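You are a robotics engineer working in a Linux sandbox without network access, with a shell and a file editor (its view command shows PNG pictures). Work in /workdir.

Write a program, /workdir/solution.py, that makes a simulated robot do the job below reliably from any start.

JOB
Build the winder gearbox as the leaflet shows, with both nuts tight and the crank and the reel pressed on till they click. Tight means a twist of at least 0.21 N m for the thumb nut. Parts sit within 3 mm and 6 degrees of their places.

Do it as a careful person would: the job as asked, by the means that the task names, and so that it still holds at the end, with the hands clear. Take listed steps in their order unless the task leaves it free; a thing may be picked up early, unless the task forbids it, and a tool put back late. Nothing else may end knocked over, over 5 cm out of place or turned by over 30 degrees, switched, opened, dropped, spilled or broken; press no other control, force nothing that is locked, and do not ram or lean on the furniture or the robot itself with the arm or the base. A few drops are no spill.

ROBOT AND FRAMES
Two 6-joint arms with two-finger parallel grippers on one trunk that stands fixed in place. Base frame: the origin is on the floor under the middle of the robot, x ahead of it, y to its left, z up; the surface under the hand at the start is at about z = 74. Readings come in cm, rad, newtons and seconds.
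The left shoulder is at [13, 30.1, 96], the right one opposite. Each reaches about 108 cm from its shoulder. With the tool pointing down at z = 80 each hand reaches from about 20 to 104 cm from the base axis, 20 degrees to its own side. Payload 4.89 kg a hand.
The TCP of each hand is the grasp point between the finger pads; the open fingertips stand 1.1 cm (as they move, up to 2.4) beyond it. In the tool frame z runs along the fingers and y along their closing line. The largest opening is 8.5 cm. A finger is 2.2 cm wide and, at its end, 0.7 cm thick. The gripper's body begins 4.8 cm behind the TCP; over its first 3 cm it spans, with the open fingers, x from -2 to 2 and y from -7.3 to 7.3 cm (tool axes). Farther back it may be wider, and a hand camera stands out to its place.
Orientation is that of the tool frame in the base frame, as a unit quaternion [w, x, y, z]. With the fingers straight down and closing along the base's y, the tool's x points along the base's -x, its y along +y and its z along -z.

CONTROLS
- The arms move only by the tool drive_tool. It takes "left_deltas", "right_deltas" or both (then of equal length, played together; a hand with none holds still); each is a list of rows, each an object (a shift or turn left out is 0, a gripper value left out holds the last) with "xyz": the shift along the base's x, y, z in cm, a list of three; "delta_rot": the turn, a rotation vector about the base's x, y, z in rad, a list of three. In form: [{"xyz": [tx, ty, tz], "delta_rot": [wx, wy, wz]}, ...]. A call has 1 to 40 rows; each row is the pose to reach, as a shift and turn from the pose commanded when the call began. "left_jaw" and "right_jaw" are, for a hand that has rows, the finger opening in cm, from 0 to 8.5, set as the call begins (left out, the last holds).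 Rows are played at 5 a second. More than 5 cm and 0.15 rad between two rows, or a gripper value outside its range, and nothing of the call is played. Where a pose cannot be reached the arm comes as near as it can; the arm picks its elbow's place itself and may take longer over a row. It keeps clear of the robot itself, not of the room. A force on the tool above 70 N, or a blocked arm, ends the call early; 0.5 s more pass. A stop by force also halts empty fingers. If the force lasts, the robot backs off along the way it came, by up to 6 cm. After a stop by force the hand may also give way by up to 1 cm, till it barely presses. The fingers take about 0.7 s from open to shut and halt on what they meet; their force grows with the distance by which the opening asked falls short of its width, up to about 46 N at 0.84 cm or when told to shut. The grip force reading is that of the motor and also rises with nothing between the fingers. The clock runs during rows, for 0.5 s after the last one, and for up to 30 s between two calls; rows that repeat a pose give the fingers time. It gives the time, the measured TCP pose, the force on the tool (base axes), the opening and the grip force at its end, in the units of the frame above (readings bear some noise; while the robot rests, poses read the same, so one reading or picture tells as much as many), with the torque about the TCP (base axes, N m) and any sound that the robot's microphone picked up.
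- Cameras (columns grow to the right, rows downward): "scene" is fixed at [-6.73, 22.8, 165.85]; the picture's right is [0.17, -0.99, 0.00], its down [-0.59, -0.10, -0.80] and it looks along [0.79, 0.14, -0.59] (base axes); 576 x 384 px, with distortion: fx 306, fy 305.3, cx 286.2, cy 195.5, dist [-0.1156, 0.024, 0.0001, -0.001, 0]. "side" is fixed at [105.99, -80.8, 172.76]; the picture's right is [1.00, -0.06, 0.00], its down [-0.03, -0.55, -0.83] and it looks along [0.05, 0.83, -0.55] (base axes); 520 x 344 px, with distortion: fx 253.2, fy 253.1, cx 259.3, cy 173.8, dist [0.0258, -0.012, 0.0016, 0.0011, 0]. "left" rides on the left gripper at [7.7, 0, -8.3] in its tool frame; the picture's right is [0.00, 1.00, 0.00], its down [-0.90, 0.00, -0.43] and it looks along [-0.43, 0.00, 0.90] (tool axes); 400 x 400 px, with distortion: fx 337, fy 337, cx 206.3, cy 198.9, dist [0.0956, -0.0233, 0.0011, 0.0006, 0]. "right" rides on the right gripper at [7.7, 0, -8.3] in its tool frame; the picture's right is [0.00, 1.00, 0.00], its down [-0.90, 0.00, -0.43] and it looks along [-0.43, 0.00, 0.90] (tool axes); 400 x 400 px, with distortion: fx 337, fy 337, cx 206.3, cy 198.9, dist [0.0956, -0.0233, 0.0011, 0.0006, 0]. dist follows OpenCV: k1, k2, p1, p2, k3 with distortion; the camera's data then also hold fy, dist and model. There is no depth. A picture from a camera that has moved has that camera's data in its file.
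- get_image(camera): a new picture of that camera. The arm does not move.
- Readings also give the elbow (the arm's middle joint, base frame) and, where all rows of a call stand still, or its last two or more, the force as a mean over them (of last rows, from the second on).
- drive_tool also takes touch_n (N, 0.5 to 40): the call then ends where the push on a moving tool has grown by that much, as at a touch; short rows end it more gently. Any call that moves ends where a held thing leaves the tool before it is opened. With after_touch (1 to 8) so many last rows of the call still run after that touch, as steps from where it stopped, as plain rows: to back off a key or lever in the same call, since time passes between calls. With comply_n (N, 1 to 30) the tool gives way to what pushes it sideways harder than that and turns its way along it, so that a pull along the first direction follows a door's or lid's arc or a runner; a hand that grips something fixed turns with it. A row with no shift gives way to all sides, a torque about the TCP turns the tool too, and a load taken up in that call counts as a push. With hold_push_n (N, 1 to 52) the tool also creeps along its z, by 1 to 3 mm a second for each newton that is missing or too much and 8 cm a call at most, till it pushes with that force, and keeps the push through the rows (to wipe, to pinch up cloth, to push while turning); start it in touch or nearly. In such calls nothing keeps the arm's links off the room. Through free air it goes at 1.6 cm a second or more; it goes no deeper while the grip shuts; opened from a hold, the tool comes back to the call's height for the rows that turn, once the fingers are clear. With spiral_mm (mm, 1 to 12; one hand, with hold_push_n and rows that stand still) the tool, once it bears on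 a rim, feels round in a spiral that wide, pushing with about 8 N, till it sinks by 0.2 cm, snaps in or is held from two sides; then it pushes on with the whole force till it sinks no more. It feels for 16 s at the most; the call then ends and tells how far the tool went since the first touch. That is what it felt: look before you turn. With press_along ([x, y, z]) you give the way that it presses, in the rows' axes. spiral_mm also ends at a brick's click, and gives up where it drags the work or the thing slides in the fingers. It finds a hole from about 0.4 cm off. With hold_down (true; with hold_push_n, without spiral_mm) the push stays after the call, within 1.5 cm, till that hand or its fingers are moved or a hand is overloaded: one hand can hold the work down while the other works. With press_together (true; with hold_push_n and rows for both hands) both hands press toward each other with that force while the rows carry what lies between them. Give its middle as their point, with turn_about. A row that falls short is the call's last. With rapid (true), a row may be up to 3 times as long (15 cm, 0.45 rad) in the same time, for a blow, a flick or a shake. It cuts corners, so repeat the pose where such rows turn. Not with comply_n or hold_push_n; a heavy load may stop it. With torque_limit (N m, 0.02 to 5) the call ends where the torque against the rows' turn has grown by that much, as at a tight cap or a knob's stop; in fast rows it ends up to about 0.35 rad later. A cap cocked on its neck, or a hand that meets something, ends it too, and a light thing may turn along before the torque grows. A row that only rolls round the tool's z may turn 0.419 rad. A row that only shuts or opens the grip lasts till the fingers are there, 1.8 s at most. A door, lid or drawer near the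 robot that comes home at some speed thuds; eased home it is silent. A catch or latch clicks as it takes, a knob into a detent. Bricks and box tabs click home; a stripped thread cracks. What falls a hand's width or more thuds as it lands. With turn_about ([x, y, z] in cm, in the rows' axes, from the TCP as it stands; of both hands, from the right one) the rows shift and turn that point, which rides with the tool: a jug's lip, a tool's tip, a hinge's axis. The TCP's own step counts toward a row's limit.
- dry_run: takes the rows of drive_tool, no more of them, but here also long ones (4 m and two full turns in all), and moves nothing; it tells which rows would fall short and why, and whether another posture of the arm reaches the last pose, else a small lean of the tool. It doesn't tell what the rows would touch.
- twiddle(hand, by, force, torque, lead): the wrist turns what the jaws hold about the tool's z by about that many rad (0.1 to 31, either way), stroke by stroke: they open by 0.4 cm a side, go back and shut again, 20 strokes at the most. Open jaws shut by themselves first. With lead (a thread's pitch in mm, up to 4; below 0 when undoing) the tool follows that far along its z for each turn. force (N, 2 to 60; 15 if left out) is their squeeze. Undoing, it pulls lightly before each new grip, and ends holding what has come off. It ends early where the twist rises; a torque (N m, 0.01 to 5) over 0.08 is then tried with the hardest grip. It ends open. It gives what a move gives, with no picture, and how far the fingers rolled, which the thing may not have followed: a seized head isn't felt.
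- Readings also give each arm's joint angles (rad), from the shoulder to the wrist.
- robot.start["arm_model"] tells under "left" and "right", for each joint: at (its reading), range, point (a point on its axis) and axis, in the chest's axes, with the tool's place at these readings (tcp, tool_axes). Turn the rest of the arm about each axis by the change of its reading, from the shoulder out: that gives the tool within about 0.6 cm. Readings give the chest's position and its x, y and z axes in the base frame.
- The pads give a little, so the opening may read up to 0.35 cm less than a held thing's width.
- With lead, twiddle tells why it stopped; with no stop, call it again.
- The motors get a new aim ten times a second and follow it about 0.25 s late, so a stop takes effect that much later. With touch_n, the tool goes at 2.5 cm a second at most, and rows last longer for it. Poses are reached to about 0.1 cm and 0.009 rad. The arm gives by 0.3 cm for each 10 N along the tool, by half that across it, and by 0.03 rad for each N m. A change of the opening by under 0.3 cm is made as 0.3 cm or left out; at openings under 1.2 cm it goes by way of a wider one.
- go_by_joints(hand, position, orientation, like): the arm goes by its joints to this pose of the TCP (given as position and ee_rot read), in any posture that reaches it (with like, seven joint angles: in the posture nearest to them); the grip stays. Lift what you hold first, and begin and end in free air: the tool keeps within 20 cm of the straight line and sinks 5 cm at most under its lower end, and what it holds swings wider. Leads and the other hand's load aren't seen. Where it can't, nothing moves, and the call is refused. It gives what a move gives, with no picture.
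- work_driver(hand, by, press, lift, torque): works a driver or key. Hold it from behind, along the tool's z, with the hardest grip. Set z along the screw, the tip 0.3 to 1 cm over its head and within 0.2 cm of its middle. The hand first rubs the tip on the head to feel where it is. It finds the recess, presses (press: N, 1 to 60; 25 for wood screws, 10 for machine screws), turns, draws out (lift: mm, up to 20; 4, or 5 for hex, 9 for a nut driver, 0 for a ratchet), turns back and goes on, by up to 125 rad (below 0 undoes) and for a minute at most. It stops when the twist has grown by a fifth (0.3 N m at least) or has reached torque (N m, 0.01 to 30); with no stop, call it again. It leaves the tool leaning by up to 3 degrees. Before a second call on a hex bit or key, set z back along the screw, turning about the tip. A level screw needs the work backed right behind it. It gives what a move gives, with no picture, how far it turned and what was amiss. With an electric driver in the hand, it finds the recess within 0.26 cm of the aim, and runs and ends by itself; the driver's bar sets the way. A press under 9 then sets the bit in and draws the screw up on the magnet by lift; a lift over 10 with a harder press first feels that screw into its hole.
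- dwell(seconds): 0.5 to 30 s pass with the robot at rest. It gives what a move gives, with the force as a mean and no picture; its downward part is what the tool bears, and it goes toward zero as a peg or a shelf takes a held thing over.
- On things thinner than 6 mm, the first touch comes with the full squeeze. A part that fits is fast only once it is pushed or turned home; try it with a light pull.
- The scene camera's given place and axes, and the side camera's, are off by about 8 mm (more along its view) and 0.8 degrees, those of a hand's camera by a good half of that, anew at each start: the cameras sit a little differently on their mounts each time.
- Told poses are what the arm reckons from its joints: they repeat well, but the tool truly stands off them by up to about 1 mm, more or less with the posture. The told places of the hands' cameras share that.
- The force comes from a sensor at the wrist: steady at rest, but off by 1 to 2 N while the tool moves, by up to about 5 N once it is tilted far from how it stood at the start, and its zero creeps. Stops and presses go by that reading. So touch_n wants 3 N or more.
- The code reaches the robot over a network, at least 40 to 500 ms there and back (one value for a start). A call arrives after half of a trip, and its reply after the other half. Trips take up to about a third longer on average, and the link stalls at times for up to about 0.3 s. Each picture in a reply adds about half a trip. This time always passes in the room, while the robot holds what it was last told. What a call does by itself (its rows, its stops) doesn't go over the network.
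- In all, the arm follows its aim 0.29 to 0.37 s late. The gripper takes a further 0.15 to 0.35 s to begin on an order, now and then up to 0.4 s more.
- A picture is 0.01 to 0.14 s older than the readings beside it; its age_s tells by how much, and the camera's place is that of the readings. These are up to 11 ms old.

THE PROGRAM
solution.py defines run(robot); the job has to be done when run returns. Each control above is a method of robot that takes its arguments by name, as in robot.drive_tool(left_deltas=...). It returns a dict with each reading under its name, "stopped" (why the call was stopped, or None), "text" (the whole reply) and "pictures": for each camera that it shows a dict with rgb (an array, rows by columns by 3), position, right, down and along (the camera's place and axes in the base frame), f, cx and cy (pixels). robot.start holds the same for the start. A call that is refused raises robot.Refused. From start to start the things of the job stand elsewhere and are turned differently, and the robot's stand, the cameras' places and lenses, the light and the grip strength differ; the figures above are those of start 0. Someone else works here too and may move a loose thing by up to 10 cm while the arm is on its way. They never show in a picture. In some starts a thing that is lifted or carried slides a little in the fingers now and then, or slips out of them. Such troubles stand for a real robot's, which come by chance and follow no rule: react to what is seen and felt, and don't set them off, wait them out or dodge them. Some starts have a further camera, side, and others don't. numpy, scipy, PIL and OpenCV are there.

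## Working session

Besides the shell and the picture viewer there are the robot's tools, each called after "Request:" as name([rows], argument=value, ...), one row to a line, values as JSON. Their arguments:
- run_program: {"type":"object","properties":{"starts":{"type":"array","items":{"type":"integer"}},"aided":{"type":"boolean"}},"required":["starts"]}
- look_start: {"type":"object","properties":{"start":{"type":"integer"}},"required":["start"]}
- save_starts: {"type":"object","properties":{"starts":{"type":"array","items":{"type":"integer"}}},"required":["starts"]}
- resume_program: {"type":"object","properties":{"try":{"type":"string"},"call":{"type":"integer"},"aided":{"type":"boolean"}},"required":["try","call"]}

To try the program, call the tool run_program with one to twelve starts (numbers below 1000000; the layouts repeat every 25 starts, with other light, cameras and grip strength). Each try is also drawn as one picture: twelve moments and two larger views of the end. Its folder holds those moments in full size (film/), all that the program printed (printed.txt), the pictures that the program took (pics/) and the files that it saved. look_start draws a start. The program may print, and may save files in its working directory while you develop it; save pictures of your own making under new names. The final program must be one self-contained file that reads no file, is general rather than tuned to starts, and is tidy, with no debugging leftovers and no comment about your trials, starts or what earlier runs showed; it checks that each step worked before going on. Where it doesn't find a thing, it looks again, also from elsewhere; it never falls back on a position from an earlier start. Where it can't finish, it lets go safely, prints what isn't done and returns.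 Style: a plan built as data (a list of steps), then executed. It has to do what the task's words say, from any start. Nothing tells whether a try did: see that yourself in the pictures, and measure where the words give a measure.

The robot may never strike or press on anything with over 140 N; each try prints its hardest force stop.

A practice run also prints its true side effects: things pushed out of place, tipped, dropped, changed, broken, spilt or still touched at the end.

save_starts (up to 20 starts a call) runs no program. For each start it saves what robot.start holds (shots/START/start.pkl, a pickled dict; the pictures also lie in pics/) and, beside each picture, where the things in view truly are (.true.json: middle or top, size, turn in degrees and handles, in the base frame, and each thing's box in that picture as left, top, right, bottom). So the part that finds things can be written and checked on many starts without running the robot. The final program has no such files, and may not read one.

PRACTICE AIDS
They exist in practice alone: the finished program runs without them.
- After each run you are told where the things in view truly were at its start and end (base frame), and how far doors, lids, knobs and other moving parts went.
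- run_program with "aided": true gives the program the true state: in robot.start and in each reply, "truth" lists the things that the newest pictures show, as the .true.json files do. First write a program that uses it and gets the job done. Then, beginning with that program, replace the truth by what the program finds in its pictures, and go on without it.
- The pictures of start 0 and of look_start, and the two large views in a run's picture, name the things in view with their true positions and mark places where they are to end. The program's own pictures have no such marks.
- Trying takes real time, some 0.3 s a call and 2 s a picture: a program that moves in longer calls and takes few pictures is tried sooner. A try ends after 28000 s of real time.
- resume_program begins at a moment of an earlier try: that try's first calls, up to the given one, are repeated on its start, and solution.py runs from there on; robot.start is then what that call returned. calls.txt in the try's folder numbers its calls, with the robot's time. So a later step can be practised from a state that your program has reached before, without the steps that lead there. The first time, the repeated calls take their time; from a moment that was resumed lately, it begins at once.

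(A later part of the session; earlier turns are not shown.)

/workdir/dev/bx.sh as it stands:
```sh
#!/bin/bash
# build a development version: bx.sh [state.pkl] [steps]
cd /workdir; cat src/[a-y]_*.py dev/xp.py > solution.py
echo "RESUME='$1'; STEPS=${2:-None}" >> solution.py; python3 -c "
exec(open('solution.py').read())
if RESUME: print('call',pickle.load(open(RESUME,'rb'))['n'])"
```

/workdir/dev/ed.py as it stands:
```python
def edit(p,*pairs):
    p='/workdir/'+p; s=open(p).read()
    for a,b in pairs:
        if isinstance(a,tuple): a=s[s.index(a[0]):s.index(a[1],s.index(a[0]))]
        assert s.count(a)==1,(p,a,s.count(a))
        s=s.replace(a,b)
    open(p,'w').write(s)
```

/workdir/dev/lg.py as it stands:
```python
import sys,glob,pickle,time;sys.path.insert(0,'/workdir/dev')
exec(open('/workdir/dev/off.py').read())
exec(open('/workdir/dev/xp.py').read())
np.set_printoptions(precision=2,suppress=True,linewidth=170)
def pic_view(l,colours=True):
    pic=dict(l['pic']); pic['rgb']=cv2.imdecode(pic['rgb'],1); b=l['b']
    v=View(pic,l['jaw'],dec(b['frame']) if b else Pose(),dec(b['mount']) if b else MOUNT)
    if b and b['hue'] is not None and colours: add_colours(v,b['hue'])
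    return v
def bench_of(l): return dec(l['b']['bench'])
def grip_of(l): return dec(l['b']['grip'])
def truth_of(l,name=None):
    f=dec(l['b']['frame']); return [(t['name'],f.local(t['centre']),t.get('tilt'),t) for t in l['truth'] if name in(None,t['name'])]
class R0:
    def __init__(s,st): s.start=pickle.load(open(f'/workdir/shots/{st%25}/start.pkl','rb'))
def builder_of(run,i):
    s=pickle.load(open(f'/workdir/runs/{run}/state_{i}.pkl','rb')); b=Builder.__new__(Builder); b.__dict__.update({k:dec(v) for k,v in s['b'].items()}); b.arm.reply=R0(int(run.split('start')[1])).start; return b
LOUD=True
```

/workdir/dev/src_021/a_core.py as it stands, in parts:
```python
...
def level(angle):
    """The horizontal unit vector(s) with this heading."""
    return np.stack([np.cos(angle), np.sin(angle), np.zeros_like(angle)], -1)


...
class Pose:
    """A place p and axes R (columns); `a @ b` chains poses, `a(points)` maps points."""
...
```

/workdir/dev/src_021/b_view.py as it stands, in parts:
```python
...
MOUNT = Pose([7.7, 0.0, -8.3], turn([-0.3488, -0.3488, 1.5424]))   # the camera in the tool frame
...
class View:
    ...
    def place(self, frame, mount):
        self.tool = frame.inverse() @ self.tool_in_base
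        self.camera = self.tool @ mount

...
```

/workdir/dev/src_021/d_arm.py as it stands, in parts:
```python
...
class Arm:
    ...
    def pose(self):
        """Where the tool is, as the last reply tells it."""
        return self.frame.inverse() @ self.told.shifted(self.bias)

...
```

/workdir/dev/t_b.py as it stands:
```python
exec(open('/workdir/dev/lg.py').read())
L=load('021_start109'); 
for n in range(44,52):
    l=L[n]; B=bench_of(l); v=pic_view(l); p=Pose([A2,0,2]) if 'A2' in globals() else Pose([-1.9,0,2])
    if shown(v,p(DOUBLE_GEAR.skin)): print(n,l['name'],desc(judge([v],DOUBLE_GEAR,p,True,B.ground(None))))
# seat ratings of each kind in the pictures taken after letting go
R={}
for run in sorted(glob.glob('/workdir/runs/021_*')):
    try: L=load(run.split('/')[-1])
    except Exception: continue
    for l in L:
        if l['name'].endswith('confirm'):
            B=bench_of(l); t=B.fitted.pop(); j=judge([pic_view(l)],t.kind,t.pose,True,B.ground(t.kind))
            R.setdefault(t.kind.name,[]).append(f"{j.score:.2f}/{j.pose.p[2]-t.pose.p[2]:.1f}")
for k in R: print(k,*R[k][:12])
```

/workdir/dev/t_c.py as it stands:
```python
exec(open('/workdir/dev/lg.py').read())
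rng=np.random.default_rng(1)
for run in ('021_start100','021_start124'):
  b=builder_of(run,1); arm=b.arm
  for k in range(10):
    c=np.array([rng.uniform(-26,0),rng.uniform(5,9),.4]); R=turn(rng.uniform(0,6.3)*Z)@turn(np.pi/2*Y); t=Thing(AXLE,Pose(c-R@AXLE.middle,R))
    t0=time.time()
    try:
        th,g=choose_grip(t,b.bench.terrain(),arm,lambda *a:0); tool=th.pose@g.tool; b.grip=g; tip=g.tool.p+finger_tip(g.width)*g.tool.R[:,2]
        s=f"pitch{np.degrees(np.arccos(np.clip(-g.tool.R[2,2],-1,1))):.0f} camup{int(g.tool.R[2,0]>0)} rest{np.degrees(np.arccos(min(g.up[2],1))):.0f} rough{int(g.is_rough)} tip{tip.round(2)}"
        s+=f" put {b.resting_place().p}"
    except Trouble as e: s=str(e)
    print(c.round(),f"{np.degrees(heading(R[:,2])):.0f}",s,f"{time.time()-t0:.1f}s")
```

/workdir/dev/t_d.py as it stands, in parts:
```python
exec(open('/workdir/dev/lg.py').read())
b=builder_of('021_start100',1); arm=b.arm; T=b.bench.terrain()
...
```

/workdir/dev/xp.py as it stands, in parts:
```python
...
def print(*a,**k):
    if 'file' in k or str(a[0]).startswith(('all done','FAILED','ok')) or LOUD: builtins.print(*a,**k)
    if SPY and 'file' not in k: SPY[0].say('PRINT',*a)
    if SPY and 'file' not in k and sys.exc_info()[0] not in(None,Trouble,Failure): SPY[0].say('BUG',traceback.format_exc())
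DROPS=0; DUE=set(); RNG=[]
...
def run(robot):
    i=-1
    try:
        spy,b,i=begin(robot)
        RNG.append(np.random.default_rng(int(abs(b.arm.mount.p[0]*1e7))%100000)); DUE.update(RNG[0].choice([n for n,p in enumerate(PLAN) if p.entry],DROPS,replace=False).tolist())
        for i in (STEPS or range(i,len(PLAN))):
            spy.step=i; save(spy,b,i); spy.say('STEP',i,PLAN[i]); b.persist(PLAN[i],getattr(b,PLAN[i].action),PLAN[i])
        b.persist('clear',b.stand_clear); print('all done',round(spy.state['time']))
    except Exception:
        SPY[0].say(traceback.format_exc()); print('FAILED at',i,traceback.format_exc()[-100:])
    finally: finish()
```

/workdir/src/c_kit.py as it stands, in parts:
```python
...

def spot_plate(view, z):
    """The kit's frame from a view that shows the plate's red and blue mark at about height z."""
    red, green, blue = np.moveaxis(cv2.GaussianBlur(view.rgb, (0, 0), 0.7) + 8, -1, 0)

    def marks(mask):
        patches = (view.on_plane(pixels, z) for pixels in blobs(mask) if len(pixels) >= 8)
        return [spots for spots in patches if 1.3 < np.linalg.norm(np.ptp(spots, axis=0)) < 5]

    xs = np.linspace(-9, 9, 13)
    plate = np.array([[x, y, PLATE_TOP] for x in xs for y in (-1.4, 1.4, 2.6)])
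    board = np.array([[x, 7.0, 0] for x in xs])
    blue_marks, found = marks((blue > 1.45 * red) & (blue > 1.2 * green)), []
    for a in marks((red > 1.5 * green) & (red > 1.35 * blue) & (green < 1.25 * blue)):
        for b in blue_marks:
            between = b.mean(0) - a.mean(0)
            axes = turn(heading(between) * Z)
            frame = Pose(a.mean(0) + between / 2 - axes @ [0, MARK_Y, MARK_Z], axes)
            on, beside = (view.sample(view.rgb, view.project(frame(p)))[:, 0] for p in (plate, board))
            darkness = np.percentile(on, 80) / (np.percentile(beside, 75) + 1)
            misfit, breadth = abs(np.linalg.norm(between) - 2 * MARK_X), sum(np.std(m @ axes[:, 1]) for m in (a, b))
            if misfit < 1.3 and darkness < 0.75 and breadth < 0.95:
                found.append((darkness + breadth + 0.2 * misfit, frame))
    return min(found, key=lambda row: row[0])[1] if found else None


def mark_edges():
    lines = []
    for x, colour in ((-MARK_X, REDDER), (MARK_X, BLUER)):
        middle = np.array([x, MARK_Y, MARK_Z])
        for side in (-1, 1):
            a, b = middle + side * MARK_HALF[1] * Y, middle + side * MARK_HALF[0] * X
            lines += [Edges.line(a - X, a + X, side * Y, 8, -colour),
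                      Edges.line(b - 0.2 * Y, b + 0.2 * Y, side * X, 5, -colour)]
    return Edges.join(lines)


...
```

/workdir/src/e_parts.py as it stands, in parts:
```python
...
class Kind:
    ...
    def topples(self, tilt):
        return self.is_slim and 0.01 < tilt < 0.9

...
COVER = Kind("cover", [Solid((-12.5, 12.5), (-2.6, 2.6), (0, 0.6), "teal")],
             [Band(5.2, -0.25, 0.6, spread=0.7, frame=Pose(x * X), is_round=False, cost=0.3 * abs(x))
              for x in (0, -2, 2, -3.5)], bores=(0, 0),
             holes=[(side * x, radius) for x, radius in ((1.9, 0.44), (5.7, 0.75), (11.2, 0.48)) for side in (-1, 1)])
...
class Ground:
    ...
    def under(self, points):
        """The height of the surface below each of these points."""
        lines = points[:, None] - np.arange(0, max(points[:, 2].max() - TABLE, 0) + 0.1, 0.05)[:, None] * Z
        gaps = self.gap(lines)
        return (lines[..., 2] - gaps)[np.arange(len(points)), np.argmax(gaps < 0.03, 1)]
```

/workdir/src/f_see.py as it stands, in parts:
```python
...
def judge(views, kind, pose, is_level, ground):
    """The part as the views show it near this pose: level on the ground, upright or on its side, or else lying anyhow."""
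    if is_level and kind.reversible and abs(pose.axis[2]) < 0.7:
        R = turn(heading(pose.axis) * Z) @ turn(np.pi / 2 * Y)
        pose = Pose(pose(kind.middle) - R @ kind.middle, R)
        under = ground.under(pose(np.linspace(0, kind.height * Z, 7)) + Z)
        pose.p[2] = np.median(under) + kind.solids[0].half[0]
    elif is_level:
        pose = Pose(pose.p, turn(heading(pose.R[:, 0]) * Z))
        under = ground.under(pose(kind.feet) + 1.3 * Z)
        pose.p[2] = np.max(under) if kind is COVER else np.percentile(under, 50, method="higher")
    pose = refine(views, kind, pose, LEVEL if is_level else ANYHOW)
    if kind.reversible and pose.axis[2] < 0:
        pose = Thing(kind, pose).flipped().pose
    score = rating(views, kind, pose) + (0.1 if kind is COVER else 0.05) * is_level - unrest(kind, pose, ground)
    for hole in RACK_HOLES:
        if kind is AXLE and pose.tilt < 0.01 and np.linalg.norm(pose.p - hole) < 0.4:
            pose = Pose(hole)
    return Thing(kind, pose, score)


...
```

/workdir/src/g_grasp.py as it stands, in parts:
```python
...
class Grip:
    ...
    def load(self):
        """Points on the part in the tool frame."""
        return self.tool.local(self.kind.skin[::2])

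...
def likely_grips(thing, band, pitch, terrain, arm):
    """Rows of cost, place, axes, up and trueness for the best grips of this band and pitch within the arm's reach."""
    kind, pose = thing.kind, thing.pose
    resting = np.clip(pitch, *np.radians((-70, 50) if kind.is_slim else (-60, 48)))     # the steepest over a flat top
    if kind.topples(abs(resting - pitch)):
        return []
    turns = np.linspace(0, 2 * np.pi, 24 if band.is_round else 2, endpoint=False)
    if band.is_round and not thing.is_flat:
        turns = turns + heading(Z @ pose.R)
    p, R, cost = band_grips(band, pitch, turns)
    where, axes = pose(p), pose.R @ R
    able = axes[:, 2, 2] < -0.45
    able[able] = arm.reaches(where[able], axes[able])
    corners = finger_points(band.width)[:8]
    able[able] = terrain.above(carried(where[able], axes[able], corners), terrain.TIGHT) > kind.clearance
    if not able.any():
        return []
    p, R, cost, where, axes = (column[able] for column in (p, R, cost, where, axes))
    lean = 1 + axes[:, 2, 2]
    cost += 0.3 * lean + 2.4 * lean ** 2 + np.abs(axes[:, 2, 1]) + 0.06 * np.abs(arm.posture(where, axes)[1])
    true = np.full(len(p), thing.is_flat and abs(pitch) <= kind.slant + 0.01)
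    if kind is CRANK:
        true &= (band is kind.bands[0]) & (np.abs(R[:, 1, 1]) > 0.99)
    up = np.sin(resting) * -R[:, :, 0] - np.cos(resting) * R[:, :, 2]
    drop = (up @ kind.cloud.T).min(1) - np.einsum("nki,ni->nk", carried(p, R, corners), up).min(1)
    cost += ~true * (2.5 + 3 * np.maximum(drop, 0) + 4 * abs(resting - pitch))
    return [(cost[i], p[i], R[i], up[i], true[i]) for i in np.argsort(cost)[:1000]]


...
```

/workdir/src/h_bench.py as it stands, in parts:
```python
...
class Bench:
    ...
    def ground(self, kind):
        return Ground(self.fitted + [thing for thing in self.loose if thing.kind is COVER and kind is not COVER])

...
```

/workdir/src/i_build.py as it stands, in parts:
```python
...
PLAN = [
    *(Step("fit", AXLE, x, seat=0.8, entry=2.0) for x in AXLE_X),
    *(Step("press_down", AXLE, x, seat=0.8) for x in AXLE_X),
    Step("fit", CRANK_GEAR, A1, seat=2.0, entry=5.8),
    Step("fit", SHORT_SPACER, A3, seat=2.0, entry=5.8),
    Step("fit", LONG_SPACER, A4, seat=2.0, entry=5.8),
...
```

```bash
cd /workdir; python3 - <<'E'
exec(open('dev/ed.py').read())
edit('src/g_grasp.py',("""    if kind.topples(abs(resting - pitch)):
        return []
""","""    if kind.is_slim and resting != pitch:
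        resting = pitch - np.sign(pitch) * np.pi / 2        # it can only be laid down again
"""))
edit('src/f_see.py',("""        under = ground.under(pose(kind.feet) + 1.3 * Z)
        pose.p[2] = np.max(under) if kind is COVER else np.percentile(under, 50, method="higher")
""","""        under = ground.under(pose(kind.feet) + 1.3 * Z)
        hub = ground.under(pose((kind.bores[0] + 0.13) * level(np.arange(0, 6.2, np.pi / 3))) + 1.3 * Z)
        pose.p[2] = np.max(under) if kind is COVER else max(np.percentile(under, 50, method="higher"), hub.min())
"""))
edit('dev/xp.py',("DUE.update(RNG[0].choice([n for n,p in enumerate(PLAN) if p.entry],DROPS,replace=False).tolist())","DUE.update(DROPS if isinstance(DROPS,list) else RNG[0].choice([n for n,p in enumerate(PLAN) if p.entry],DROPS,replace=False).tolist())"))
E
python3 dev/t_b.py | tail -9; python3 dev/t_c.py | cut -c1-100 | head -12
```

```text
crank gear 0.86/0.0 0.87/0.0 0.86/0.0 0.85/0.0 0.86/0.0
short spacer 0.83/0.0 0.90/0.0 0.38/0.0 0.86/0.0 0.39/0.0 0.84/0.0
long spacer 0.89/0.0 0.90/0.0 0.85/0.0 0.89/0.0
double gear 0.83/0.0 0.62/0.0 0.80/0.0 0.59/0.0 0.80/0.0 0.61/0.0
reel gear 0.64/0.0 0.65/0.0
pillar 0.73/-0.0 0.78/0.0 0.72/-0.0 0.73/0.0
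cover 0.57/1.8
crank 0.63/-0.6
reel 0.65/-0.6
[-13.   9.   0.] 52 pitch90 camup0 rest90 rough0 tip[0.2 0.  3.6] put [-25.5  -5.    0.4] 0.2s
[-1.  6.  0.] 153 pitch100 camup0 rest90 rough0 tip[ 0.2 -0.   3.6] put [-25.5  -5.    0.4] 0.5s
[-4.  7.  0.] -162 pitch70 camup1 rest0 rough0 tip[ 0.  -0.   3.6] put [-28.  -5.   0.] 0.3s
[-25.   8.   0.] -166 pitch90 camup1 rest90 rough0 tip[ 0.2 -0.   3.6] put [-30.5  -5.    0.4] 0.2s
[-17.   8.   0.] 109 pitch60 camup1 rest0 rough0 tip[-0.2  0.   3.4] put [-28.  -5.   0.] 0.2s
[-14.   6.   0.] 146 pitch90 camup0 rest90 rough0 tip[ 0.2 -0.   3.6] put [-25.5  -5.    0.4] 0.2s
[-21.   6.   0.] -89 pitch90 camup0 rest90 rough0 tip[ 0.2 -0.   3.6] put [-25.5  -5.    0.4] 0.2s
[-19.   7.   0.] -6 pitch90 camup0 rest90 rough0 tip[ 0.3 -0.   4.6] put [-25.5  -5.    0.4] 0.5s
[-1.  8.  0.] -165 pitch90 camup0 rest90 rough1 tip[0.2 0.  2.5] put [-27.04  -7.31   0.4 ] 0.5s
[-19.   6.   0.] -10 pitch100 camup0 rest90 rough0 tip[ 0.2 -0.   5.8] put [-25.5  -5.    0.4] 0.4s
[-13.   5.   0.] -135 the fingers cannot get at the axle 0.4s
[-6.  7.  0.] -29 pitch70 camup1 rest0 rough0 tip[ 0. -0.  4.] put [20.  9.  0.] 0.2s
```

```bash
cd /workdir; bash dev/bx.sh "" "range(8)"; echo "DROPS=[0,1,3]" >> solution.py; tail -3 solution.py
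```

```text
    finally: finish()
RESUME=''; STEPS=range(8)
DROPS=[0,1,3]
```

Request:
run_program(starts=[125,128,131,134,137,140,143,147], aided=true)

```text
start 125: the program ran to its end; ended at 968 s after 361 calls; force stops 0; side effects: none; picture: runs/022_start125/film.png
truly, at the start (base frame, cm): steel axle middle [102.7, 47.5, 77.5], turned -135.0 degrees; steel axle middle [99.8, 44.7, 77.5], turned -135.0 degrees; steel axle middle [97.0, 41.9, 77.5], turned -135.0 degrees; steel axle middle [94.2, 39.0, 77.5], turned -135.0 degrees; crank gear middle [81.2, 56.6, 77.5], turned 162.0 degrees; short spacer middle [57.5, 10.5, 75.5], turned -35.0 degrees; long spacer middle [64.8, 16.8, 76.0], turned 104.0 degrees; double gear middle [87.9, 47.6, 76.0], turned -70.0 degrees; double gear middle [100.2, 58.7, 75.7], turned -79.0 degrees; reel gear middle [73.3, 51.1, 76.5], turned -157.0 degrees; short spacer middle [55.2, 8.6, 75.5], turned -20.0 degrees; metal pillar middle [60.7, 15.7, 76.5], turned -59.0 degrees; metal pillar middle [54.2, 4.9, 75.5], turned 18.0 degrees; acrylic cover middle [81.0, 27.9, 76.5], turned -135.0 degrees; thumb nut middle [52.9, 32.2, 75.2], turned 38.0 degrees; thumb nut middle [54.5, 20.6, 75.7], turned 120.0 degrees
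truly, at the end (base frame, cm): steel axle middle [68.4, 32.5, 78.3], turned -152.0 degrees; steel axle middle [73.8, 37.9, 78.3], turned -107.0 degrees; steel axle middle [71.1, 35.2, 78.3], turned 3.0 degrees; steel axle middle [76.4, 40.6, 78.3], turned -87.0 degrees; crank gear middle [81.1, 56.8, 77.5], turned 163.0 degrees; short spacer middle [57.5, 10.6, 75.5], turned -34.0 degrees; long spacer middle [64.8, 16.9, 76.0], turned 104.0 degrees; double gear middle [87.8, 47.8, 76.0], turned -70.0 degrees; double gear middle [100.1, 59.0, 75.6], turned -81.0 degrees; reel gear middle [73.1, 51.2, 76.5], turned -156.0 degrees; short spacer middle [55.2, 8.7, 75.5], turned -19.0 degrees; metal pillar middle [60.7, 15.8, 76.5], turned -58.0 degrees; metal pillar middle [54.2, 4.9, 75.5], turned 18.0 degrees; acrylic cover middle [80.9, 28.1, 76.5], turned -135.0 degrees; thumb nut middle [52.8, 32.3, 75.2], turned 37.0 degrees; thumb nut middle [54.5, 20.6, 75.7], turned 120.0 degrees
all done 968

start 128: the program ran to its end; ended at 432 s after 219 calls; force stops 0; side effects: none; picture: runs/022_start128/film.png
truly, at the start (base frame, cm): steel axle middle [102.7, 40.4, 77.5], turned -135.0 degrees; steel axle middle [97.0, 34.8, 77.5], turned -135.0 degrees; steel axle middle [94.2, 32.0, 77.5], turned -135.0 degrees; crank gear middle [83.7, 40.7, 77.5], turned -77.0 degrees; short spacer middle [50.2, 22.5, 74.5], turned 121.0 degrees; long spacer middle [55.4, 28.8, 74.7], turned 43.0 degrees; double gear middle [90.5, 38.5, 76.0], turned 40.0 degrees; double gear middle [98.0, 53.6, 75.7], turned -42.0 degrees; reel gear middle [85.3, 58.7, 76.2], turned -2.0 degrees; short spacer middle [67.3, 34.4, 75.5], turned 17.0 degrees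; metal pillar middle [53.3, 6.6, 76.5], turned 8.0 degrees; metal pillar middle [44.2, 6.1, 74.9], turned 132.0 degrees; acrylic cover middle [81.0, 20.9, 76.5], turned -135.0 degrees; thumb nut middle [59.3, 31.4, 75.2], turned -179.0 degrees; thumb nut middle [72.1, 38.5, 75.7], turned 10.0 degrees; crank middle [53.1, -2.3, 75.0], turned 10.0 degrees
truly, at the end (base frame, cm): steel axle middle [68.5, 25.3, 78.3], turned -45.0 degrees; steel axle middle [71.2, 28.0, 78.3], turned -150.0 degrees; steel axle middle [73.8, 30.7, 78.3], turned -51.0 degrees; steel axle middle [76.5, 33.4, 78.3], turned 73.0 degrees; crank gear middle [83.7, 40.7, 77.5], turned -77.0 degrees; short spacer middle [50.2, 22.5, 74.5], turned 121.0 degrees; long spacer middle [55.4, 28.8, 74.7], turned 43.0 degrees; double gear middle [90.5, 38.5, 76.0], turned 40.0 degrees; double gear middle [98.0, 53.6, 75.7], turned -42.0 degrees; reel gear middle [85.3, 58.7, 76.2], turned -2.0 degrees; short spacer middle [67.3, 34.4, 75.5], turned 17.0 degrees; metal pillar middle [53.3, 6.6, 76.5], turned 8.0 degrees; metal pillar middle [44.2, 6.1, 74.9], turned 132.0 degrees; acrylic cover middle [81.0, 20.9, 76.5], turned -135.0 degrees; thumb nut middle [59.3, 31.4, 75.2], turned -179.0 degrees; thumb nut middle [72.1, 38.5, 75.7], turned 10.0 degrees
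all done 432

start 131: the program ran to its end; ended at 907 s after 383 calls; force stops 0; side effects: none; picture: runs/022_start131/film.png
truly, at the start (base frame, cm): steel axle middle [97.0, 34.8, 77.5], turned -135.0 degrees; steel axle middle [94.2, 32.0, 77.5], turned -135.0 degrees; crank gear middle [91.6, 40.4, 77.5], turned -58.0 degrees; short spacer middle [40.1, 10.3, 74.5], turned -109.0 degrees; long spacer middle [64.6, 34.9, 76.0], turned 136.0 degrees; double gear middle [68.9, 37.9, 76.0], turned -148.0 degrees; double gear middle [88.2, 49.6, 76.0], turned -58.0 degrees; reel gear middle [81.7, 55.2, 76.1], turned -152.0 degrees; short spacer middle [46.5, 19.3, 74.5], turned -86.0 degrees; metal pillar middle [50.9, 20.1, 76.5], turned -148.0 degrees; metal pillar middle [68.4, 16.5, 76.5], turned 39.0 degrees; acrylic cover middle [81.0, 20.9, 76.5], turned -135.0 degrees; thumb nut middle [54.9, 22.8, 75.7], turned -177.0 degrees; thumb nut middle [59.3, 5.8, 75.7], turned -148.0 degrees; crank middle [55.1, 0.0, 75.9], turned 93.0 degrees; take-up reel middle [71.8, -0.6, 75.6], turned -62.0 degrees
truly, at the end (base frame, cm): steel axle middle [71.2, 28.0, 78.3], turned 26.0 degrees; steel axle middle [73.9, 30.6, 78.3], turned -46.0 degrees; steel axle middle [76.6, 33.3, 78.3], turned -90.0 degrees; steel axle middle [68.5, 25.3, 78.3], turned 0.0 degrees; crank gear middle [91.7, 40.4, 77.5], turned -58.0 degrees; short spacer middle [40.1, 10.3, 74.5], turned -109.0 degrees; long spacer middle [64.6, 34.9, 76.0], turned 136.0 degrees; double gear middle [68.9, 37.9, 76.0], turned -148.0 degrees; double gear middle [88.2, 49.6, 76.0], turned -58.0 degrees; reel gear middle [81.7, 55.2, 76.1], turned -152.0 degrees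; short spacer middle [46.5, 19.3, 74.5], turned -86.0 degrees; metal pillar middle [50.9, 20.1, 76.5], turned -148.0 degrees; metal pillar middle [68.5, 16.5, 76.5], turned 39.0 degrees; acrylic cover middle [81.0, 20.9, 76.5], turned -135.0 degrees; thumb nut middle [54.9, 22.8, 75.7], turned -177.0 degrees; thumb nut middle [59.3, 5.8, 75.7], turned -148.0 degrees
all done 907

start 134: the program ran to its end; ended at 382 s after 188 calls; force stops 0; side effects: none; picture: runs/022_start134/film.png
truly, at the start (base frame, cm): crank gear middle [68.8, 52.8, 77.5], turned 113.0 degrees; short spacer middle [41.2, 25.7, 75.5], turned -123.0 degrees; long spacer middle [55.3, 38.7, 76.0], turned -27.0 degrees; double gear middle [76.9, 58.7, 76.0], turned 141.0 degrees; double gear middle [97.1, 56.9, 76.0], turned 61.0 degrees; reel gear middle [87.3, 46.2, 76.5], turned -30.0 degrees; short spacer middle [63.9, 24.6, 75.5], turned 158.0 degrees; metal pillar middle [48.0, 35.9, 74.9], turned 45.0 degrees; metal pillar middle [57.6, 27.6, 76.5], turned 74.0 degrees; acrylic cover middle [77.4, 31.5, 76.5], turned -135.0 degrees; thumb nut middle [38.6, 21.1, 75.2], turned 158.0 degrees; thumb nut middle [45.9, 15.9, 75.7], turned -58.0 degrees; crank middle [52.2, 21.8, 75.9], turned 71.0 degrees; take-up reel middle [76.1, 17.8, 75.1], turned -51.0 degrees; address label middle [49.0, -0.2, 81.5], turned -135.0 degrees; label feeder middle [52.4, -3.6, 77.7], turned -135.0 degrees
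truly, at the end (base frame, cm): steel axle middle [78.7, 38.2, 75.4], turned -37.0 degrees; crank gear middle [68.8, 52.8, 77.5], turned 113.0 degrees; long spacer middle [55.3, 38.8, 76.0], turned -27.0 degrees; double gear middle [76.9, 58.7, 76.0], turned 141.0 degrees; double gear middle [97.1, 56.9, 76.0], turned 61.0 degrees; reel gear middle [87.3, 46.2, 76.5], turned -30.0 degrees; metal pillar middle [48.0, 35.9, 74.9], turned 45.0 degrees; metal pillar middle [57.6, 27.6, 76.5], turned 73.0 degrees; acrylic cover middle [77.4, 31.5, 76.5], turned -135.0 degrees; thumb nut middle [38.6, 21.1, 75.2], turned 158.0 degrees; thumb nut middle [45.9, 15.9, 75.7], turned -59.0 degrees; crank middle [52.2, 21.8, 75.9], turned 71.0 degrees; take-up reel middle [76.1, 17.8, 75.1], turned -51.0 degrees; gearbox kit board middle [71.8, 37.1, 75.1], turned -135.0 degrees; gearbox base middle [68.9, 40.0, 78.6], turned -135.0 degrees; gearbox leaflet middle [99.7, 16.7, 87.3], turned -138.0 degrees
FAILED at 2    raise Failure("too many attempts have failed")
<run_path>.Failure: too many attempts have failed

start 137: the program ran to its end; ended at 384 s after 201 calls; force stops 0; side effects: none; picture: runs/022_start137/film.png
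truly, at the start (base frame, cm): steel axle middle [101.2, -44.0, 77.5], turned -180.0 degrees; steel axle middle [97.2, -44.0, 77.5], turned -180.0 degrees; steel axle middle [93.2, -44.0, 77.5], turned -180.0 degrees; steel axle middle [89.2, -44.0, 77.5], turned -180.0 degrees; crank gear middle [89.6, -23.6, 77.5], turned -84.0 degrees; short spacer middle [52.3, -25.4, 75.5], turned 39.0 degrees; long spacer middle [49.6, -32.4, 76.0], turned 61.0 degrees; double gear middle [90.5, -31.6, 76.0], turned -52.0 degrees; double gear middle [76.2, -22.0, 76.0], turned 1.0 degrees; reel gear middle [99.6, -20.8, 76.5], turned -22.0 degrees; short spacer middle [60.3, -38.2, 75.5], turned 19.0 degrees; metal pillar middle [65.7, -23.4, 76.5], turned 107.0 degrees; metal pillar middle [55.2, -17.6, 74.9], turned 0.0 degrees; acrylic cover middle [72.0, -42.5, 76.5], turned -180.0 degrees; thumb nut middle [44.0, -31.3, 75.7], turned 93.0 degrees; thumb nut middle [43.4, -24.7, 75.7], turned 81.0 degrees
truly, at the end (base frame, cm): steel axle middle [66.3, -30.5, 78.3], turned -171.0 degrees; steel axle middle [70.1, -30.5, 78.3], turned -165.0 degrees; steel axle middle [73.9, -30.5, 78.3], turned -60.0 degrees; steel axle middle [77.7, -30.5, 78.3], turned -165.0 degrees; crank gear middle [89.6, -23.6, 77.5], turned -84.0 degrees; short spacer middle [52.3, -25.4, 75.5], turned 39.0 degrees; long spacer middle [49.6, -32.4, 76.0], turned 61.0 degrees; double gear middle [90.5, -31.6, 76.0], turned -52.0 degrees; double gear middle [76.2, -22.0, 76.0], turned 1.0 degrees; reel gear middle [99.6, -20.8, 76.5], turned -22.0 degrees; short spacer middle [60.3, -38.2, 75.5], turned 19.0 degrees; metal pillar middle [65.7, -23.4, 76.5], turned 107.0 degrees; metal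 pillar middle [55.2, -17.6, 74.9], turned 0.0 degrees; acrylic cover middle [72.0, -42.5, 76.5], turned -180.0 degrees; thumb nut middle [44.0, -31.3, 75.7], turned 93.0 degrees; thumb nut middle [43.4, -24.7, 75.7], turned 81.0 degrees
all done 384

start 140: the program ran to its end; ended at 27 s after 22 calls; force stops 0; side effects: none; picture: runs/022_start140/film.png
truly, at the start (base frame, cm): steel axle middle [97.0, 34.8, 77.5], turned -135.0 degrees; steel axle middle [94.2, 32.0, 77.5], turned -135.0 degrees; crank gear middle [98.9, 59.1, 75.2], turned -52.0 degrees; short spacer middle [59.8, 26.2, 75.5], turned 131.0 degrees; long spacer middle [69.2, 34.8, 76.0], turned 164.0 degrees; double gear middle [82.1, 47.4, 76.0], turned 59.0 degrees; double gear middle [91.3, 42.9, 76.0], turned 178.0 degrees; reel gear middle [61.7, 34.7, 76.2], turned 156.0 degrees; short spacer middle [55.4, -0.2, 75.5], turned -134.0 degrees; metal pillar middle [57.1, 5.6, 76.5], turned -19.0 degrees; metal pillar middle [51.4, 24.0, 75.5], turned -86.0 degrees; acrylic cover middle [81.0, 20.9, 76.5], turned -135.0 degrees; thumb nut middle [54.8, 14.9, 75.7], turned -141.0 degrees; thumb nut middle [43.0, 9.7, 75.3], turned 140.0 degrees; crank middle [47.2, 13.0, 75.9], turned -14.0 degrees; take-up reel middle [70.5, -3.6, 75.1], turned -151.0 degrees
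truly, at the end (base frame, cm): steel axle middle [97.0, 34.8, 77.5], turned -135.0 degrees; steel axle middle [94.2, 32.0, 77.5], turned -135.0 degrees; crank gear middle [98.9, 59.1, 75.2], turned -52.0 degrees; short spacer middle [59.8, 26.2, 75.5], turned 131.0 degrees; long spacer middle [69.2, 34.8, 76.0], turned 164.0 degrees; double gear middle [82.1, 47.4, 76.0], turned 59.0 degrees; double gear middle [91.3, 42.9, 76.0], turned 178.0 degrees; reel gear middle [61.7, 34.7, 76.2], turned 156.0 degrees; short spacer middle [55.4, -0.2, 75.5], turned -134.0 degrees; metal pillar middle [57.1, 5.6, 76.5], turned -19.0 degrees; metal pillar middle [51.4, 24.0, 75.5], turned -86.0 degrees; acrylic cover middle [81.0, 20.9, 76.5], turned -135.0 degrees; thumb nut middle [54.8, 14.9, 75.7], turned -141.0 degrees; thumb nut middle [43.0, 9.7, 75.3], turned 140.0 degrees; crank middle [47.2, 13.0, 75.9], turned -14.0 degrees; take-up reel middle [70.5, -3.6, 75.1], turned -151.0 degrees
FAILED at -1 re("the base plate is nowhere to be seen")
<run_path>.Failure: the base plate is nowhere to be seen

start 143: the program ran to its end; ended at 530 s after 217 calls; force stops 0; side effects: none; picture: runs/022_start143/film.png
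truly, at the start (base frame, cm): steel axle middle [99.8, 37.6, 77.5], turned -135.0 degrees; steel axle middle [97.0, 34.8, 77.5], turned -135.0 degrees; steel axle middle [94.2, 32.0, 77.5], turned -135.0 degrees; crank gear middle [89.2, 40.1, 77.5], turned 141.0 degrees; short spacer middle [56.9, 13.9, 75.5], turned -51.0 degrees; long spacer middle [51.3, 6.0, 76.0], turned 116.0 degrees; double gear middle [69.1, 39.0, 76.0], turned 51.0 degrees; double gear middle [97.7, 49.7, 76.0], turned 178.0 degrees; reel gear middle [84.8, 52.8, 76.5], turned -46.0 degrees; short spacer middle [81.2, 26.3, 75.5], turned 157.0 degrees; metal pillar middle [61.9, 34.4, 75.5], turned -152.0 degrees; metal pillar middle [62.2, 16.8, 76.5], turned -116.0 degrees; acrylic cover middle [81.0, 20.9, 76.5], turned -135.0 degrees; thumb nut middle [49.4, 23.3, 74.8], turned 22.0 degrees; thumb nut middle [42.4, 9.4, 75.4], turned -44.0 degrees; crank middle [47.2, 17.7, 75.8], turned -60.0 degrees
truly, at the end (base frame, cm): steel axle middle [71.1, 28.0, 78.3], turned -90.0 degrees; steel axle middle [73.8, 30.7, 78.3], turned -90.0 degrees; steel axle middle [68.4, 25.3, 78.3], turned -60.0 degrees; steel axle middle [76.5, 33.4, 78.3], turned -32.0 degrees; crank gear middle [89.2, 40.1, 77.5], turned 141.0 degrees; long spacer middle [51.3, 6.0, 76.0], turned 116.0 degrees; double gear middle [69.1, 39.0, 76.0], turned 51.0 degrees; double gear middle [97.7, 49.7, 76.0], turned 178.0 degrees; reel gear middle [84.8, 52.8, 76.5], turned -46.0 degrees; short spacer middle [81.2, 26.3, 75.5], turned 157.0 degrees; metal pillar middle [61.9, 34.4, 75.5], turned -152.0 degrees; metal pillar middle [62.2, 16.8, 76.5], turned -116.0 degrees; acrylic cover middle [81.0, 20.9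, 76.5], turned -135.0 degrees; thumb nut middle [49.4, 23.3, 74.8], turned 22.0 degrees; thumb nut middle [42.4, 9.4, 75.4], turned -44.0 degrees; crank middle [47.1, 17.8, 75.7], turned -57.0 degrees
all done 530

start 147: the program ran to its end; ended at 612 s after 250 calls; force stops 0; side effects: none; picture: runs/022_start147/film.png
truly, at the start (base frame, cm): crank gear middle [93.3, 39.8, 77.5], turned 110.0 degrees; short spacer middle [54.0, 22.6, 75.5], turned 106.0 degrees; long spacer middle [67.8, 15.1, 76.0], turned 121.0 degrees; double gear middle [69.2, 38.6, 76.0], turned 128.0 degrees; double gear middle [97.7, 51.8, 76.0], turned -138.0 degrees; reel gear middle [89.8, 58.8, 76.5], turned -173.0 degrees; short spacer middle [61.2, 28.0, 75.5], turned -28.0 degrees; metal pillar middle [53.4, 28.6, 74.9], turned 44.0 degrees; metal pillar middle [45.6, 20.6, 74.9], turned -138.0 degrees; acrylic cover middle [81.0, 20.9, 76.5], turned -135.0 degrees; thumb nut middle [64.0, 33.3, 75.7], turned 121.0 degrees; thumb nut middle [44.4, 14.6, 75.7], turned 116.0 degrees; crank middle [54.9, 6.8, 75.9], turned 161.0 degrees; take-up reel middle [71.7, 0.9, 75.7], turned -15.0 degrees; address label middle [52.5, -10.8, 81.5], turned -135.0 degrees; label feeder middle [55.9, -14.2, 77.7], turned -135.0 degrees
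truly, at the end (base frame, cm): steel axle middle [68.3, 26.7, 78.7], turned -87.0 degrees; steel axle middle [71.1, 28.0, 78.3], turned -90.0 degrees; steel axle middle [73.8, 30.7, 78.3], turned 20.0 degrees; steel axle middle [76.5, 33.4, 78.3], turned 7.0 degrees; crank gear middle [93.3, 39.8, 77.5], turned 110.0 degrees; short spacer middle [54.0, 22.6, 75.5], turned 106.0 degrees; long spacer middle [67.8, 15.1, 76.0], turned 121.0 degrees; double gear middle [69.2, 38.6, 76.0], turned 128.0 degrees; double gear middle [97.7, 51.8, 76.0], turned -138.0 degrees; reel gear middle [89.8, 58.8, 76.5], turned -173.0 degrees; short spacer middle [61.2, 28.0, 75.5], turned -28.0 degrees; metal pillar middle [53.4, 28.6, 74.9], turned 44.0 degrees; metal pillar middle [45.6, 20.6, 74.9], turned -138.0 degrees; acrylic cover middle [81.0, 20.9, 76.5], turned -135.0 degrees; thumb nut middle [64.0, 33.3, 75.7], turned 121.0 degrees; thumb nut middle [44.4, 14.6, 75.7], turned 116.0 degrees
FAILED at 3 n find
    raise Failure(f"no {kind.name} is to be seen")
<run_path>.Failure: no axle is to be seen
```

```bash
cd /workdir; for s in 134 147; do echo == $s; grep -v "^  File\|^    \|down?\|slide\|held" runs/022_start$s/trace.txt | cut -c1-230 | sed 's/survey cpu \([0-9]*\).*/survey cpu \1/' | tail -48; done
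```

```text
== 134
[67 t155 p20]   left truth-est [-0.01 -0.07 -0.09] T0
[67 t155 p20] STEP 1 fit the axle at x = -1.9 cm
[74 t168 p21]   picked w0.79 pitch0 rest0 true1 rough0 tip[-0.1   0.01  2.72]
[76 t172 p21] INJECT drop at [-1.95 -0.03 10.98]
[79 t177 p21] PRINT fit the axle at x = -1.9 cm: the axle has slipped out of the fingers
[79 t177 p21]   RECOVER [-2.05 -0.    8.95] F[ 0.2 -0.2  0.6] w0.00 | 
[84 t185 p22]   look_round axle [-1.98  0.04  6.28] T0 s1.00 -> axle [-29.15  13.5    2.5 ] T0 s1.00 truth-est [-0.02 -0.12 -0.09] T0; axle [-5.76  8.24  0.4 ] T90 s0.86 truth-est [ 0.13 -0.18 -0.09] T90; axle [-1.15  0.34  2.4 ] 
[88 t193 p24]   inspect axle [-1.15  0.34  2.4 ] T90 s0.85 -> axle [-1.09  0.29  2.4 ] T90 s0.76 truth-est [-0.02 -0.16 -0.09] T90
[94 t206 p25]   picked w0.79 pitch70 rest0 true0 rough0 tip[-0.08  0.03  3.65]
[104 t232 p27]   inspect axle [-22.     1.08   2.44] T0 s1.00 -> axle [-22.     1.01   2.5 ] T0 s0.72 truth-est [-0.04 -0.02 -0.09] T0
[110 t242 p28]   picked w0.79 pitch0 rest0 true1 rough0 tip[-0.03 -0.04  2.7 ]
[120 t264 p30]   left truth-est [ 0.01 -0.08 -0.09] T0
[120 t264 p30] STEP 2 fit the axle at x = +1.9 cm
[125 t272 p32]   inspect axle [-5.76  8.24  0.4 ] T90 s0.86 -> axle [-5.66  8.17  0.4 ] T90 s0.77 truth-est [ 0.03 -0.11 -0.09] T90
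[125 t272 p32] PRINT fit the axle at x = +1.9 cm: the fingers cannot get at the axle
[125 t272 p32]   RECOVER [-2.53 12.73  9.53] F[ 0.7 -0.1  0.4] w8.51 | 
[132 t284 p34]   inspect axle [-5.66  8.17  0.4 ] T90 s0.77 -> axle [-5.81  8.15  0.4 ] T90 s0.77 truth-est [ 0.19 -0.09 -0.09] T90
[132 t284 p34] PRINT fit the axle at x = +1.9 cm: the fingers cannot get at the axle
[132 t284 p34]   RECOVER [-2.41 12.6   9.54] F[ 0.4 -0.3  0.4] w8.51 | 
[139 t296 p36]   inspect axle [-5.81  8.15  0.4 ] T90 s0.77 -> axle [-5.81  8.17  0.4 ] T90 s0.76 truth-est [ 0.18 -0.11 -0.09] T90
[139 t296 p36] PRINT fit the axle at x = +1.9 cm: the fingers cannot get at the axle
[139 t296 p36]   RECOVER [-2.55 12.6   9.52] F[ 0.3 -0.4  0.4] w8.51 | 
[146 t308 p38]   inspect axle [-5.81  8.17  0.4 ] T90 s0.76 -> axle [-5.68  8.17  0.4 ] T90 s0.76 truth-est [ 0.05 -0.11 -0.09] T90
[146 t308 p38] PRINT fit the axle at x = +1.9 cm: the fingers cannot get at the axle
[146 t308 p38]   RECOVER [-2.59 12.6   9.56] F[0.3 0.1 0.5] w8.51 | 
[153 t320 p40]   inspect axle [-5.68  8.17  0.4 ] T90 s0.76 -> axle [-5.81  8.17  0.4 ] T90 s0.74 truth-est [ 0.18 -0.12 -0.09] T90
[153 t320 p40] PRINT fit the axle at x = +1.9 cm: the fingers cannot get at the axle
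[153 t320 p40]   RECOVER [-2.45 12.65  9.56] F[ 0.2 -0.2  0.3] w8.51 | 
[160 t332 p42]   inspect axle [-5.81  8.17  0.4 ] T90 s0.74 -> axle [-5.77  8.16  0.4 ] T90 s0.77 truth-est [ 0.14 -0.1  -0.09] T90
[160 t332 p42] PRINT fit the axle at x = +1.9 cm: the fingers cannot get at the axle
[160 t332 p42]   RECOVER [-2.61 12.65  9.54] F[ 0.4 -0.5  0.2] w8.51 | 
[167 t344 p44]   inspect axle [-5.77  8.16  0.4 ] T90 s0.77 -> axle [-5.82  8.15  0.4 ] T90 s0.74 truth-est [ 0.19 -0.1  -0.09] T90
[167 t344 p44] PRINT fit the axle at x = +1.9 cm: the fingers cannot get at the axle
[167 t344 p44]   RECOVER [-2.5  12.55  9.57] F[ 0.4 -0.8  0.1] w8.51 | 
[174 t357 p46]   inspect axle [-5.82  8.15  0.4 ] T90 s0.74 -> axle [-5.65  8.17  0.4 ] T90 s0.77 truth-est [ 0.02 -0.11 -0.09] T90
[174 t357 p46] PRINT fit the axle at x = +1.9 cm: the fingers cannot get at the axle
[174 t357 p46]   RECOVER [-2.61 12.63  9.52] F[ 0.5 -0.6  0.1] w8.51 | 
[181 t369 p48]   inspect axle [-5.65  8.17  0.4 ] T90 s0.77 -> axle [-5.67  8.19  0.4 ] T90 s0.74 truth-est [ 0.04 -0.13 -0.09] T90
[181 t369 p48] PRINT fit the axle at x = +1.9 cm: the fingers cannot get at the axle
[181 t369 p48]   RECOVER [-2.43 12.63  9.56] F[0.5 0.1 0.1] w8.51 | 
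[188 t381 p50]   inspect axle [-5.67  8.19  0.4 ] T90 s0.74 -> axle [-5.8   8.15  0.4 ] T90 s0.78 truth-est [ 0.17 -0.09 -0.09] T90
[188 t381 p50] PRINT fit the axle at x = +1.9 cm: the fingers cannot get at the axle
[188 t381 p50] Traceback (most recent call last):
<run_path>.Failure: too many attempts have failed

[188 t381 p50] PRINT FAILED at 2    raise Failure("too many attempts have failed")
<run_path>.Failure: too many attempts have failed

== 147
[39 t104 p14]   RECOVER [-5.78 -0.01  8.98] F[1.  0.6 1.1] w0.00 | 
[44 t112 p15]   look_round axle [-5.74 -0.01  6.31] T0 s1.00 -> axle [-21.15  13.5    2.5 ] T0 s1.00 truth-est [-0.01  0.05 -0.01] T0; axle [-25.15  13.5    2.5 ] T0 s1.00 truth-est [ 0.03  0.05 -0.01] T0; axle [-29.15  13.5    2.
[48 t120 p17]   inspect axle [-6.46  0.02  2.4 ] T90 s0.90 -> axle [-6.45  0.11  2.59] T90 s0.76 truth-est [ 0.07 -0.06 -0.21] T90
[54 t131 p18]   picked w0.74 pitch70 rest0 true0 rough0 tip[0.04 0.03 3.58]
[64 t156 p20]   inspect axle [-19.96  -0.99   2.46] T0 s1.00 -> axle [-19.9   -1.04   2.5 ] T0 s0.74 truth-est [ 0.01  0.16 -0.01] T0
[70 t167 p21]   picked w0.82 pitch0 rest0 true1 rough0 tip[-0.04 -0.02  2.71]
[80 t189 p23]   left truth-est [ 0.03  0.05 -0.01] T0
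[80 t189 p23] STEP 1 fit the axle at x = -1.9 cm
[87 t201 p24]   picked w0.74 pitch0 rest0 true1 rough0 tip[-0.   -0.    2.71]
[89 t204 p24] INJECT drop at [-4.65  1.87  7.02]
[92 t210 p24] PRINT fit the axle at x = -1.9 cm: the axle has slipped out of the fingers
[92 t210 p24]   RECOVER [-1.92 -0.01  8.99] F[0.6 0.5 0.4] w0.00 | 
[97 t218 p25]   look_round axle [-1.94  0.    6.34] T0 s1.00 -> axle [-25.15  13.5    2.5 ] T0 s1.00 truth-est [ 0.03  0.05 -0.01] T0; axle [-29.15  13.5    2.5 ] T0 s1.00 truth-est [-0.    0.12 -0.01] T0; axle [-0.61 -1.33  2.4 ]
[101 t227 p27]   inspect axle [-0.61 -1.33  2.4 ] T90 s0.86 -> axle [-0.62 -1.32  2.4 ] T90 s0.74 truth-est [ 0.11  0.03 -0.01] T90
[107 t238 p28]   picked w0.74 pitch70 rest0 true0 rough0 tip[-0.   -0.08  3.67]
[118 t265 p30]   inspect axle [20.06 -1.04  2.48] T0 s1.00 -> axle [20.08 -1.2   2.5 ] T0 s0.72 truth-est [-0.02  0.12 -0.01] T0
[124 t276 p31]   picked w0.82 pitch0 rest0 true1 rough0 tip[ 0.02 -0.    2.64]
[133 t291 p33]   left truth-est [ 0.05  0.05 -0.01] T0
[133 t291 p33] STEP 2 fit the axle at x = +1.9 cm
[140 t304 p34]   picked w0.74 pitch10 rest0 true1 rough0 tip[-0.09  0.13  2.7 ]
[149 t319 p36]   left truth-est [ 0.07  0.05 -0.01] T0
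[149 t319 p36] STEP 3 fit the axle at x = +5.7 cm
[156 t332 p37]   picked w0.74 pitch20 rest0 true1 rough0 tip[-0.2   0.18  2.83]
[158 t337 p37] INJECT drop at [ 5.71  0.01 10.96]
[161 t343 p37] PRINT fit the axle at x = +5.7 cm: the axle has slipped out of the fingers
[161 t343 p37]   RECOVER [6.29 0.02 8.91] F[ 1.2  0.4 -0.4] w0.00 | 
[166 t351 p38]   look_round axle [5.71 0.03 6.29] T0 s1.00 -> axle [ 2.38 -0.49  4.5 ] T0 s0.80 truth-est [-0.41  0.54 -1.21] T0
[170 t361 p40]   inspect axle [ 2.38 -0.49  4.5 ] T0 s0.80 -> None truth-est [-0.41  0.54 -1.21] T0
[172 t364 p41]   look_round axle [ 2.38 -0.49  4.5 ] T0 s0.80 -> axle [ 4.19 -2.56  4.5 ] T0 s0.79 truth-est [ 0.67  1.55 -0.81] T38
[176 t373 p43]   inspect axle [ 4.19 -2.56  4.5 ] T0 s0.79 -> None truth-est [ 0.67  1.55 -0.81] T38
[178 t376 p44]   look_round axle [ 4.19 -2.56  4.5 ] T0 s0.79 -> axle [ 2.31 -0.6   4.5 ] T0 s0.79 truth-est [-0.34  0.65 -1.21] T0
[194 t410 p52]   survey cpu 31
[210 t470 p60]   survey cpu 45
[214 t507 p62]   inspect axle [ 2.9  -0.35  4.5 ] T0 s0.80 -> None truth-est [-0.93  0.4  -1.21] T0
[216 t511 p63]   look_round axle [ 2.9  -0.35  4.5 ] T0 s0.80 -> axle [ 4.2  -2.53  4.5 ] T0 s0.75 truth-est [ 0.66  1.52 -0.81] T38
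[220 t520 p65]   inspect axle [ 4.2  -2.53  4.5 ] T0 s0.75 -> None truth-est [ 0.66  1.52 -0.81] T38
[222 t524 p66]   look_round axle [ 4.2  -2.53  4.5 ] T0 s0.75 -> axle [ 4.3  -2.63  4.5 ] T0 s0.74 truth-est [ 0.56  1.62 -0.81] T38
[238 t556 p74]   survey cpu 35
[242 t593 p76]   inspect axle [ 2.16 -0.72  4.5 ] T0 s0.76 -> None truth-est [-0.19  0.77 -1.21] T0
[244 t597 p77]   look_round axle [ 2.16 -0.72  4.5 ] T0 s0.76 -> axle [ 4.19 -2.54  4.5 ] T0 s0.78 truth-est [ 0.67  1.53 -0.81] T38
[248 t607 p79]   inspect axle [ 4.19 -2.54  4.5 ] T0 s0.78 -> None truth-est [ 0.67  1.53 -0.81] T38
[250 t611 p80]   look_round axle [ 4.19 -2.54  4.5 ] T0 s0.78 -> axle [ 4.29 -2.63  4.5 ] T0 s0.76 truth-est [ 0.57  1.63 -0.81] T38
[250 t611 p80] Traceback (most recent call last):
<run_path>.Failure: no axle is to be seen

[250 t611 p80] PRINT FAILED at 3 n find
<run_path>.Failure: no axle is to be seen
```

```bash
cd /workdir; python3 - <<'E'
exec(open('/workdir/dev/lg.py').read())
L=load('022_start140'); ims=[cv2.imdecode(l['pic']['rgb'],1)[:,:,::-1] for l in L[:2]]
cv2.imwrite('/tmp/a.png',np.hstack(ims)); print(len(L))
v=pic_view(L[0],False); v.place(Pose(),MOUNT)
src=open('/workdir/src/c_kit.py').read(); src=src[src.index('def spot_plate'):src.index('def mark_edges')].replace("            if misfit < 1.3","            if misfit<3: print(round(misfit,2),round(darkness,2),round(breadth,2),frame.p)\n            if misfit < 1.3"); exec(src); spot_plate(v,77.)
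E
```

```text
10
```

View /tmp/a.png

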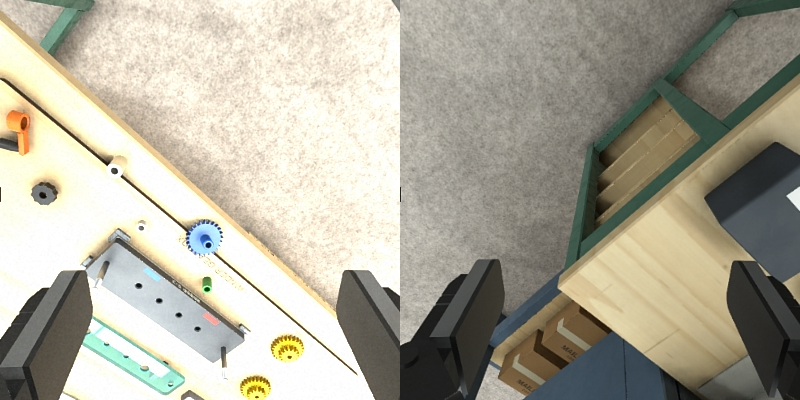

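```bash
cd /workdir; python3 - <<'E'
exec(open('/workdir/dev/lg.py').read())
L=load('022_start140'); ims=[cv2.resize(cv2.imdecode(l['pic']['rgb'],1)[:,:,::-1],(280,280),interpolation=cv2.INTER_AREA) for l in L[2::2]]
cv2.imwrite('/tmp/a.png',np.hstack(ims))
# wood colour in the first calibration picture and in survey pictures of every run
out=[]
for run in sorted(glob.glob('/workdir/runs/018_*')+glob.glob('/workdir/runs/02[12]_*')):
    try: L=load(run.split('/')[-1])
    except Exception: continue
    o=[]
    for l in [l for l in L if l['b'] and l['b']['hue'] is not None][:30:3]:
        v=pic_view(l); w=v.colours['wood']>.5
        if w.sum()>5000: o.append(np.percentile(v.rgb[w],70,0))
    if o: o=np.array(o); out.append(f"{run.split('start')[1]}:{o[:,0].min():.0f}-{o[:,0].max():.0f}({np.median(o[:,2]):.0f})")
print(*out)
E
```

```text
1:191-254(136) 10:191-238(141) 12:175-226(112) 15:186-216(144) 18:202-228(139) 19:167-201(132) 2:178-220(122) 21:200-249(138) 22:207-243(156) 3:148-204(130) 5:202-252(146) 8:191-235(142) 100:211-254(174) 104:198-254(162) 106:131-155(107) 109:169-208(129) 111:224-255(175) 113:225-255(167) 114:159-209(119) 116:170-223(130) 117:183-213(136) 120:173-225(124) 124:186-237(128) 125:182-239(144) 128:185-237(142) 131:205-249(172) 134:187-247(131) 137:160-226(114) 143:186-218(134) 147:187-233(152)
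```

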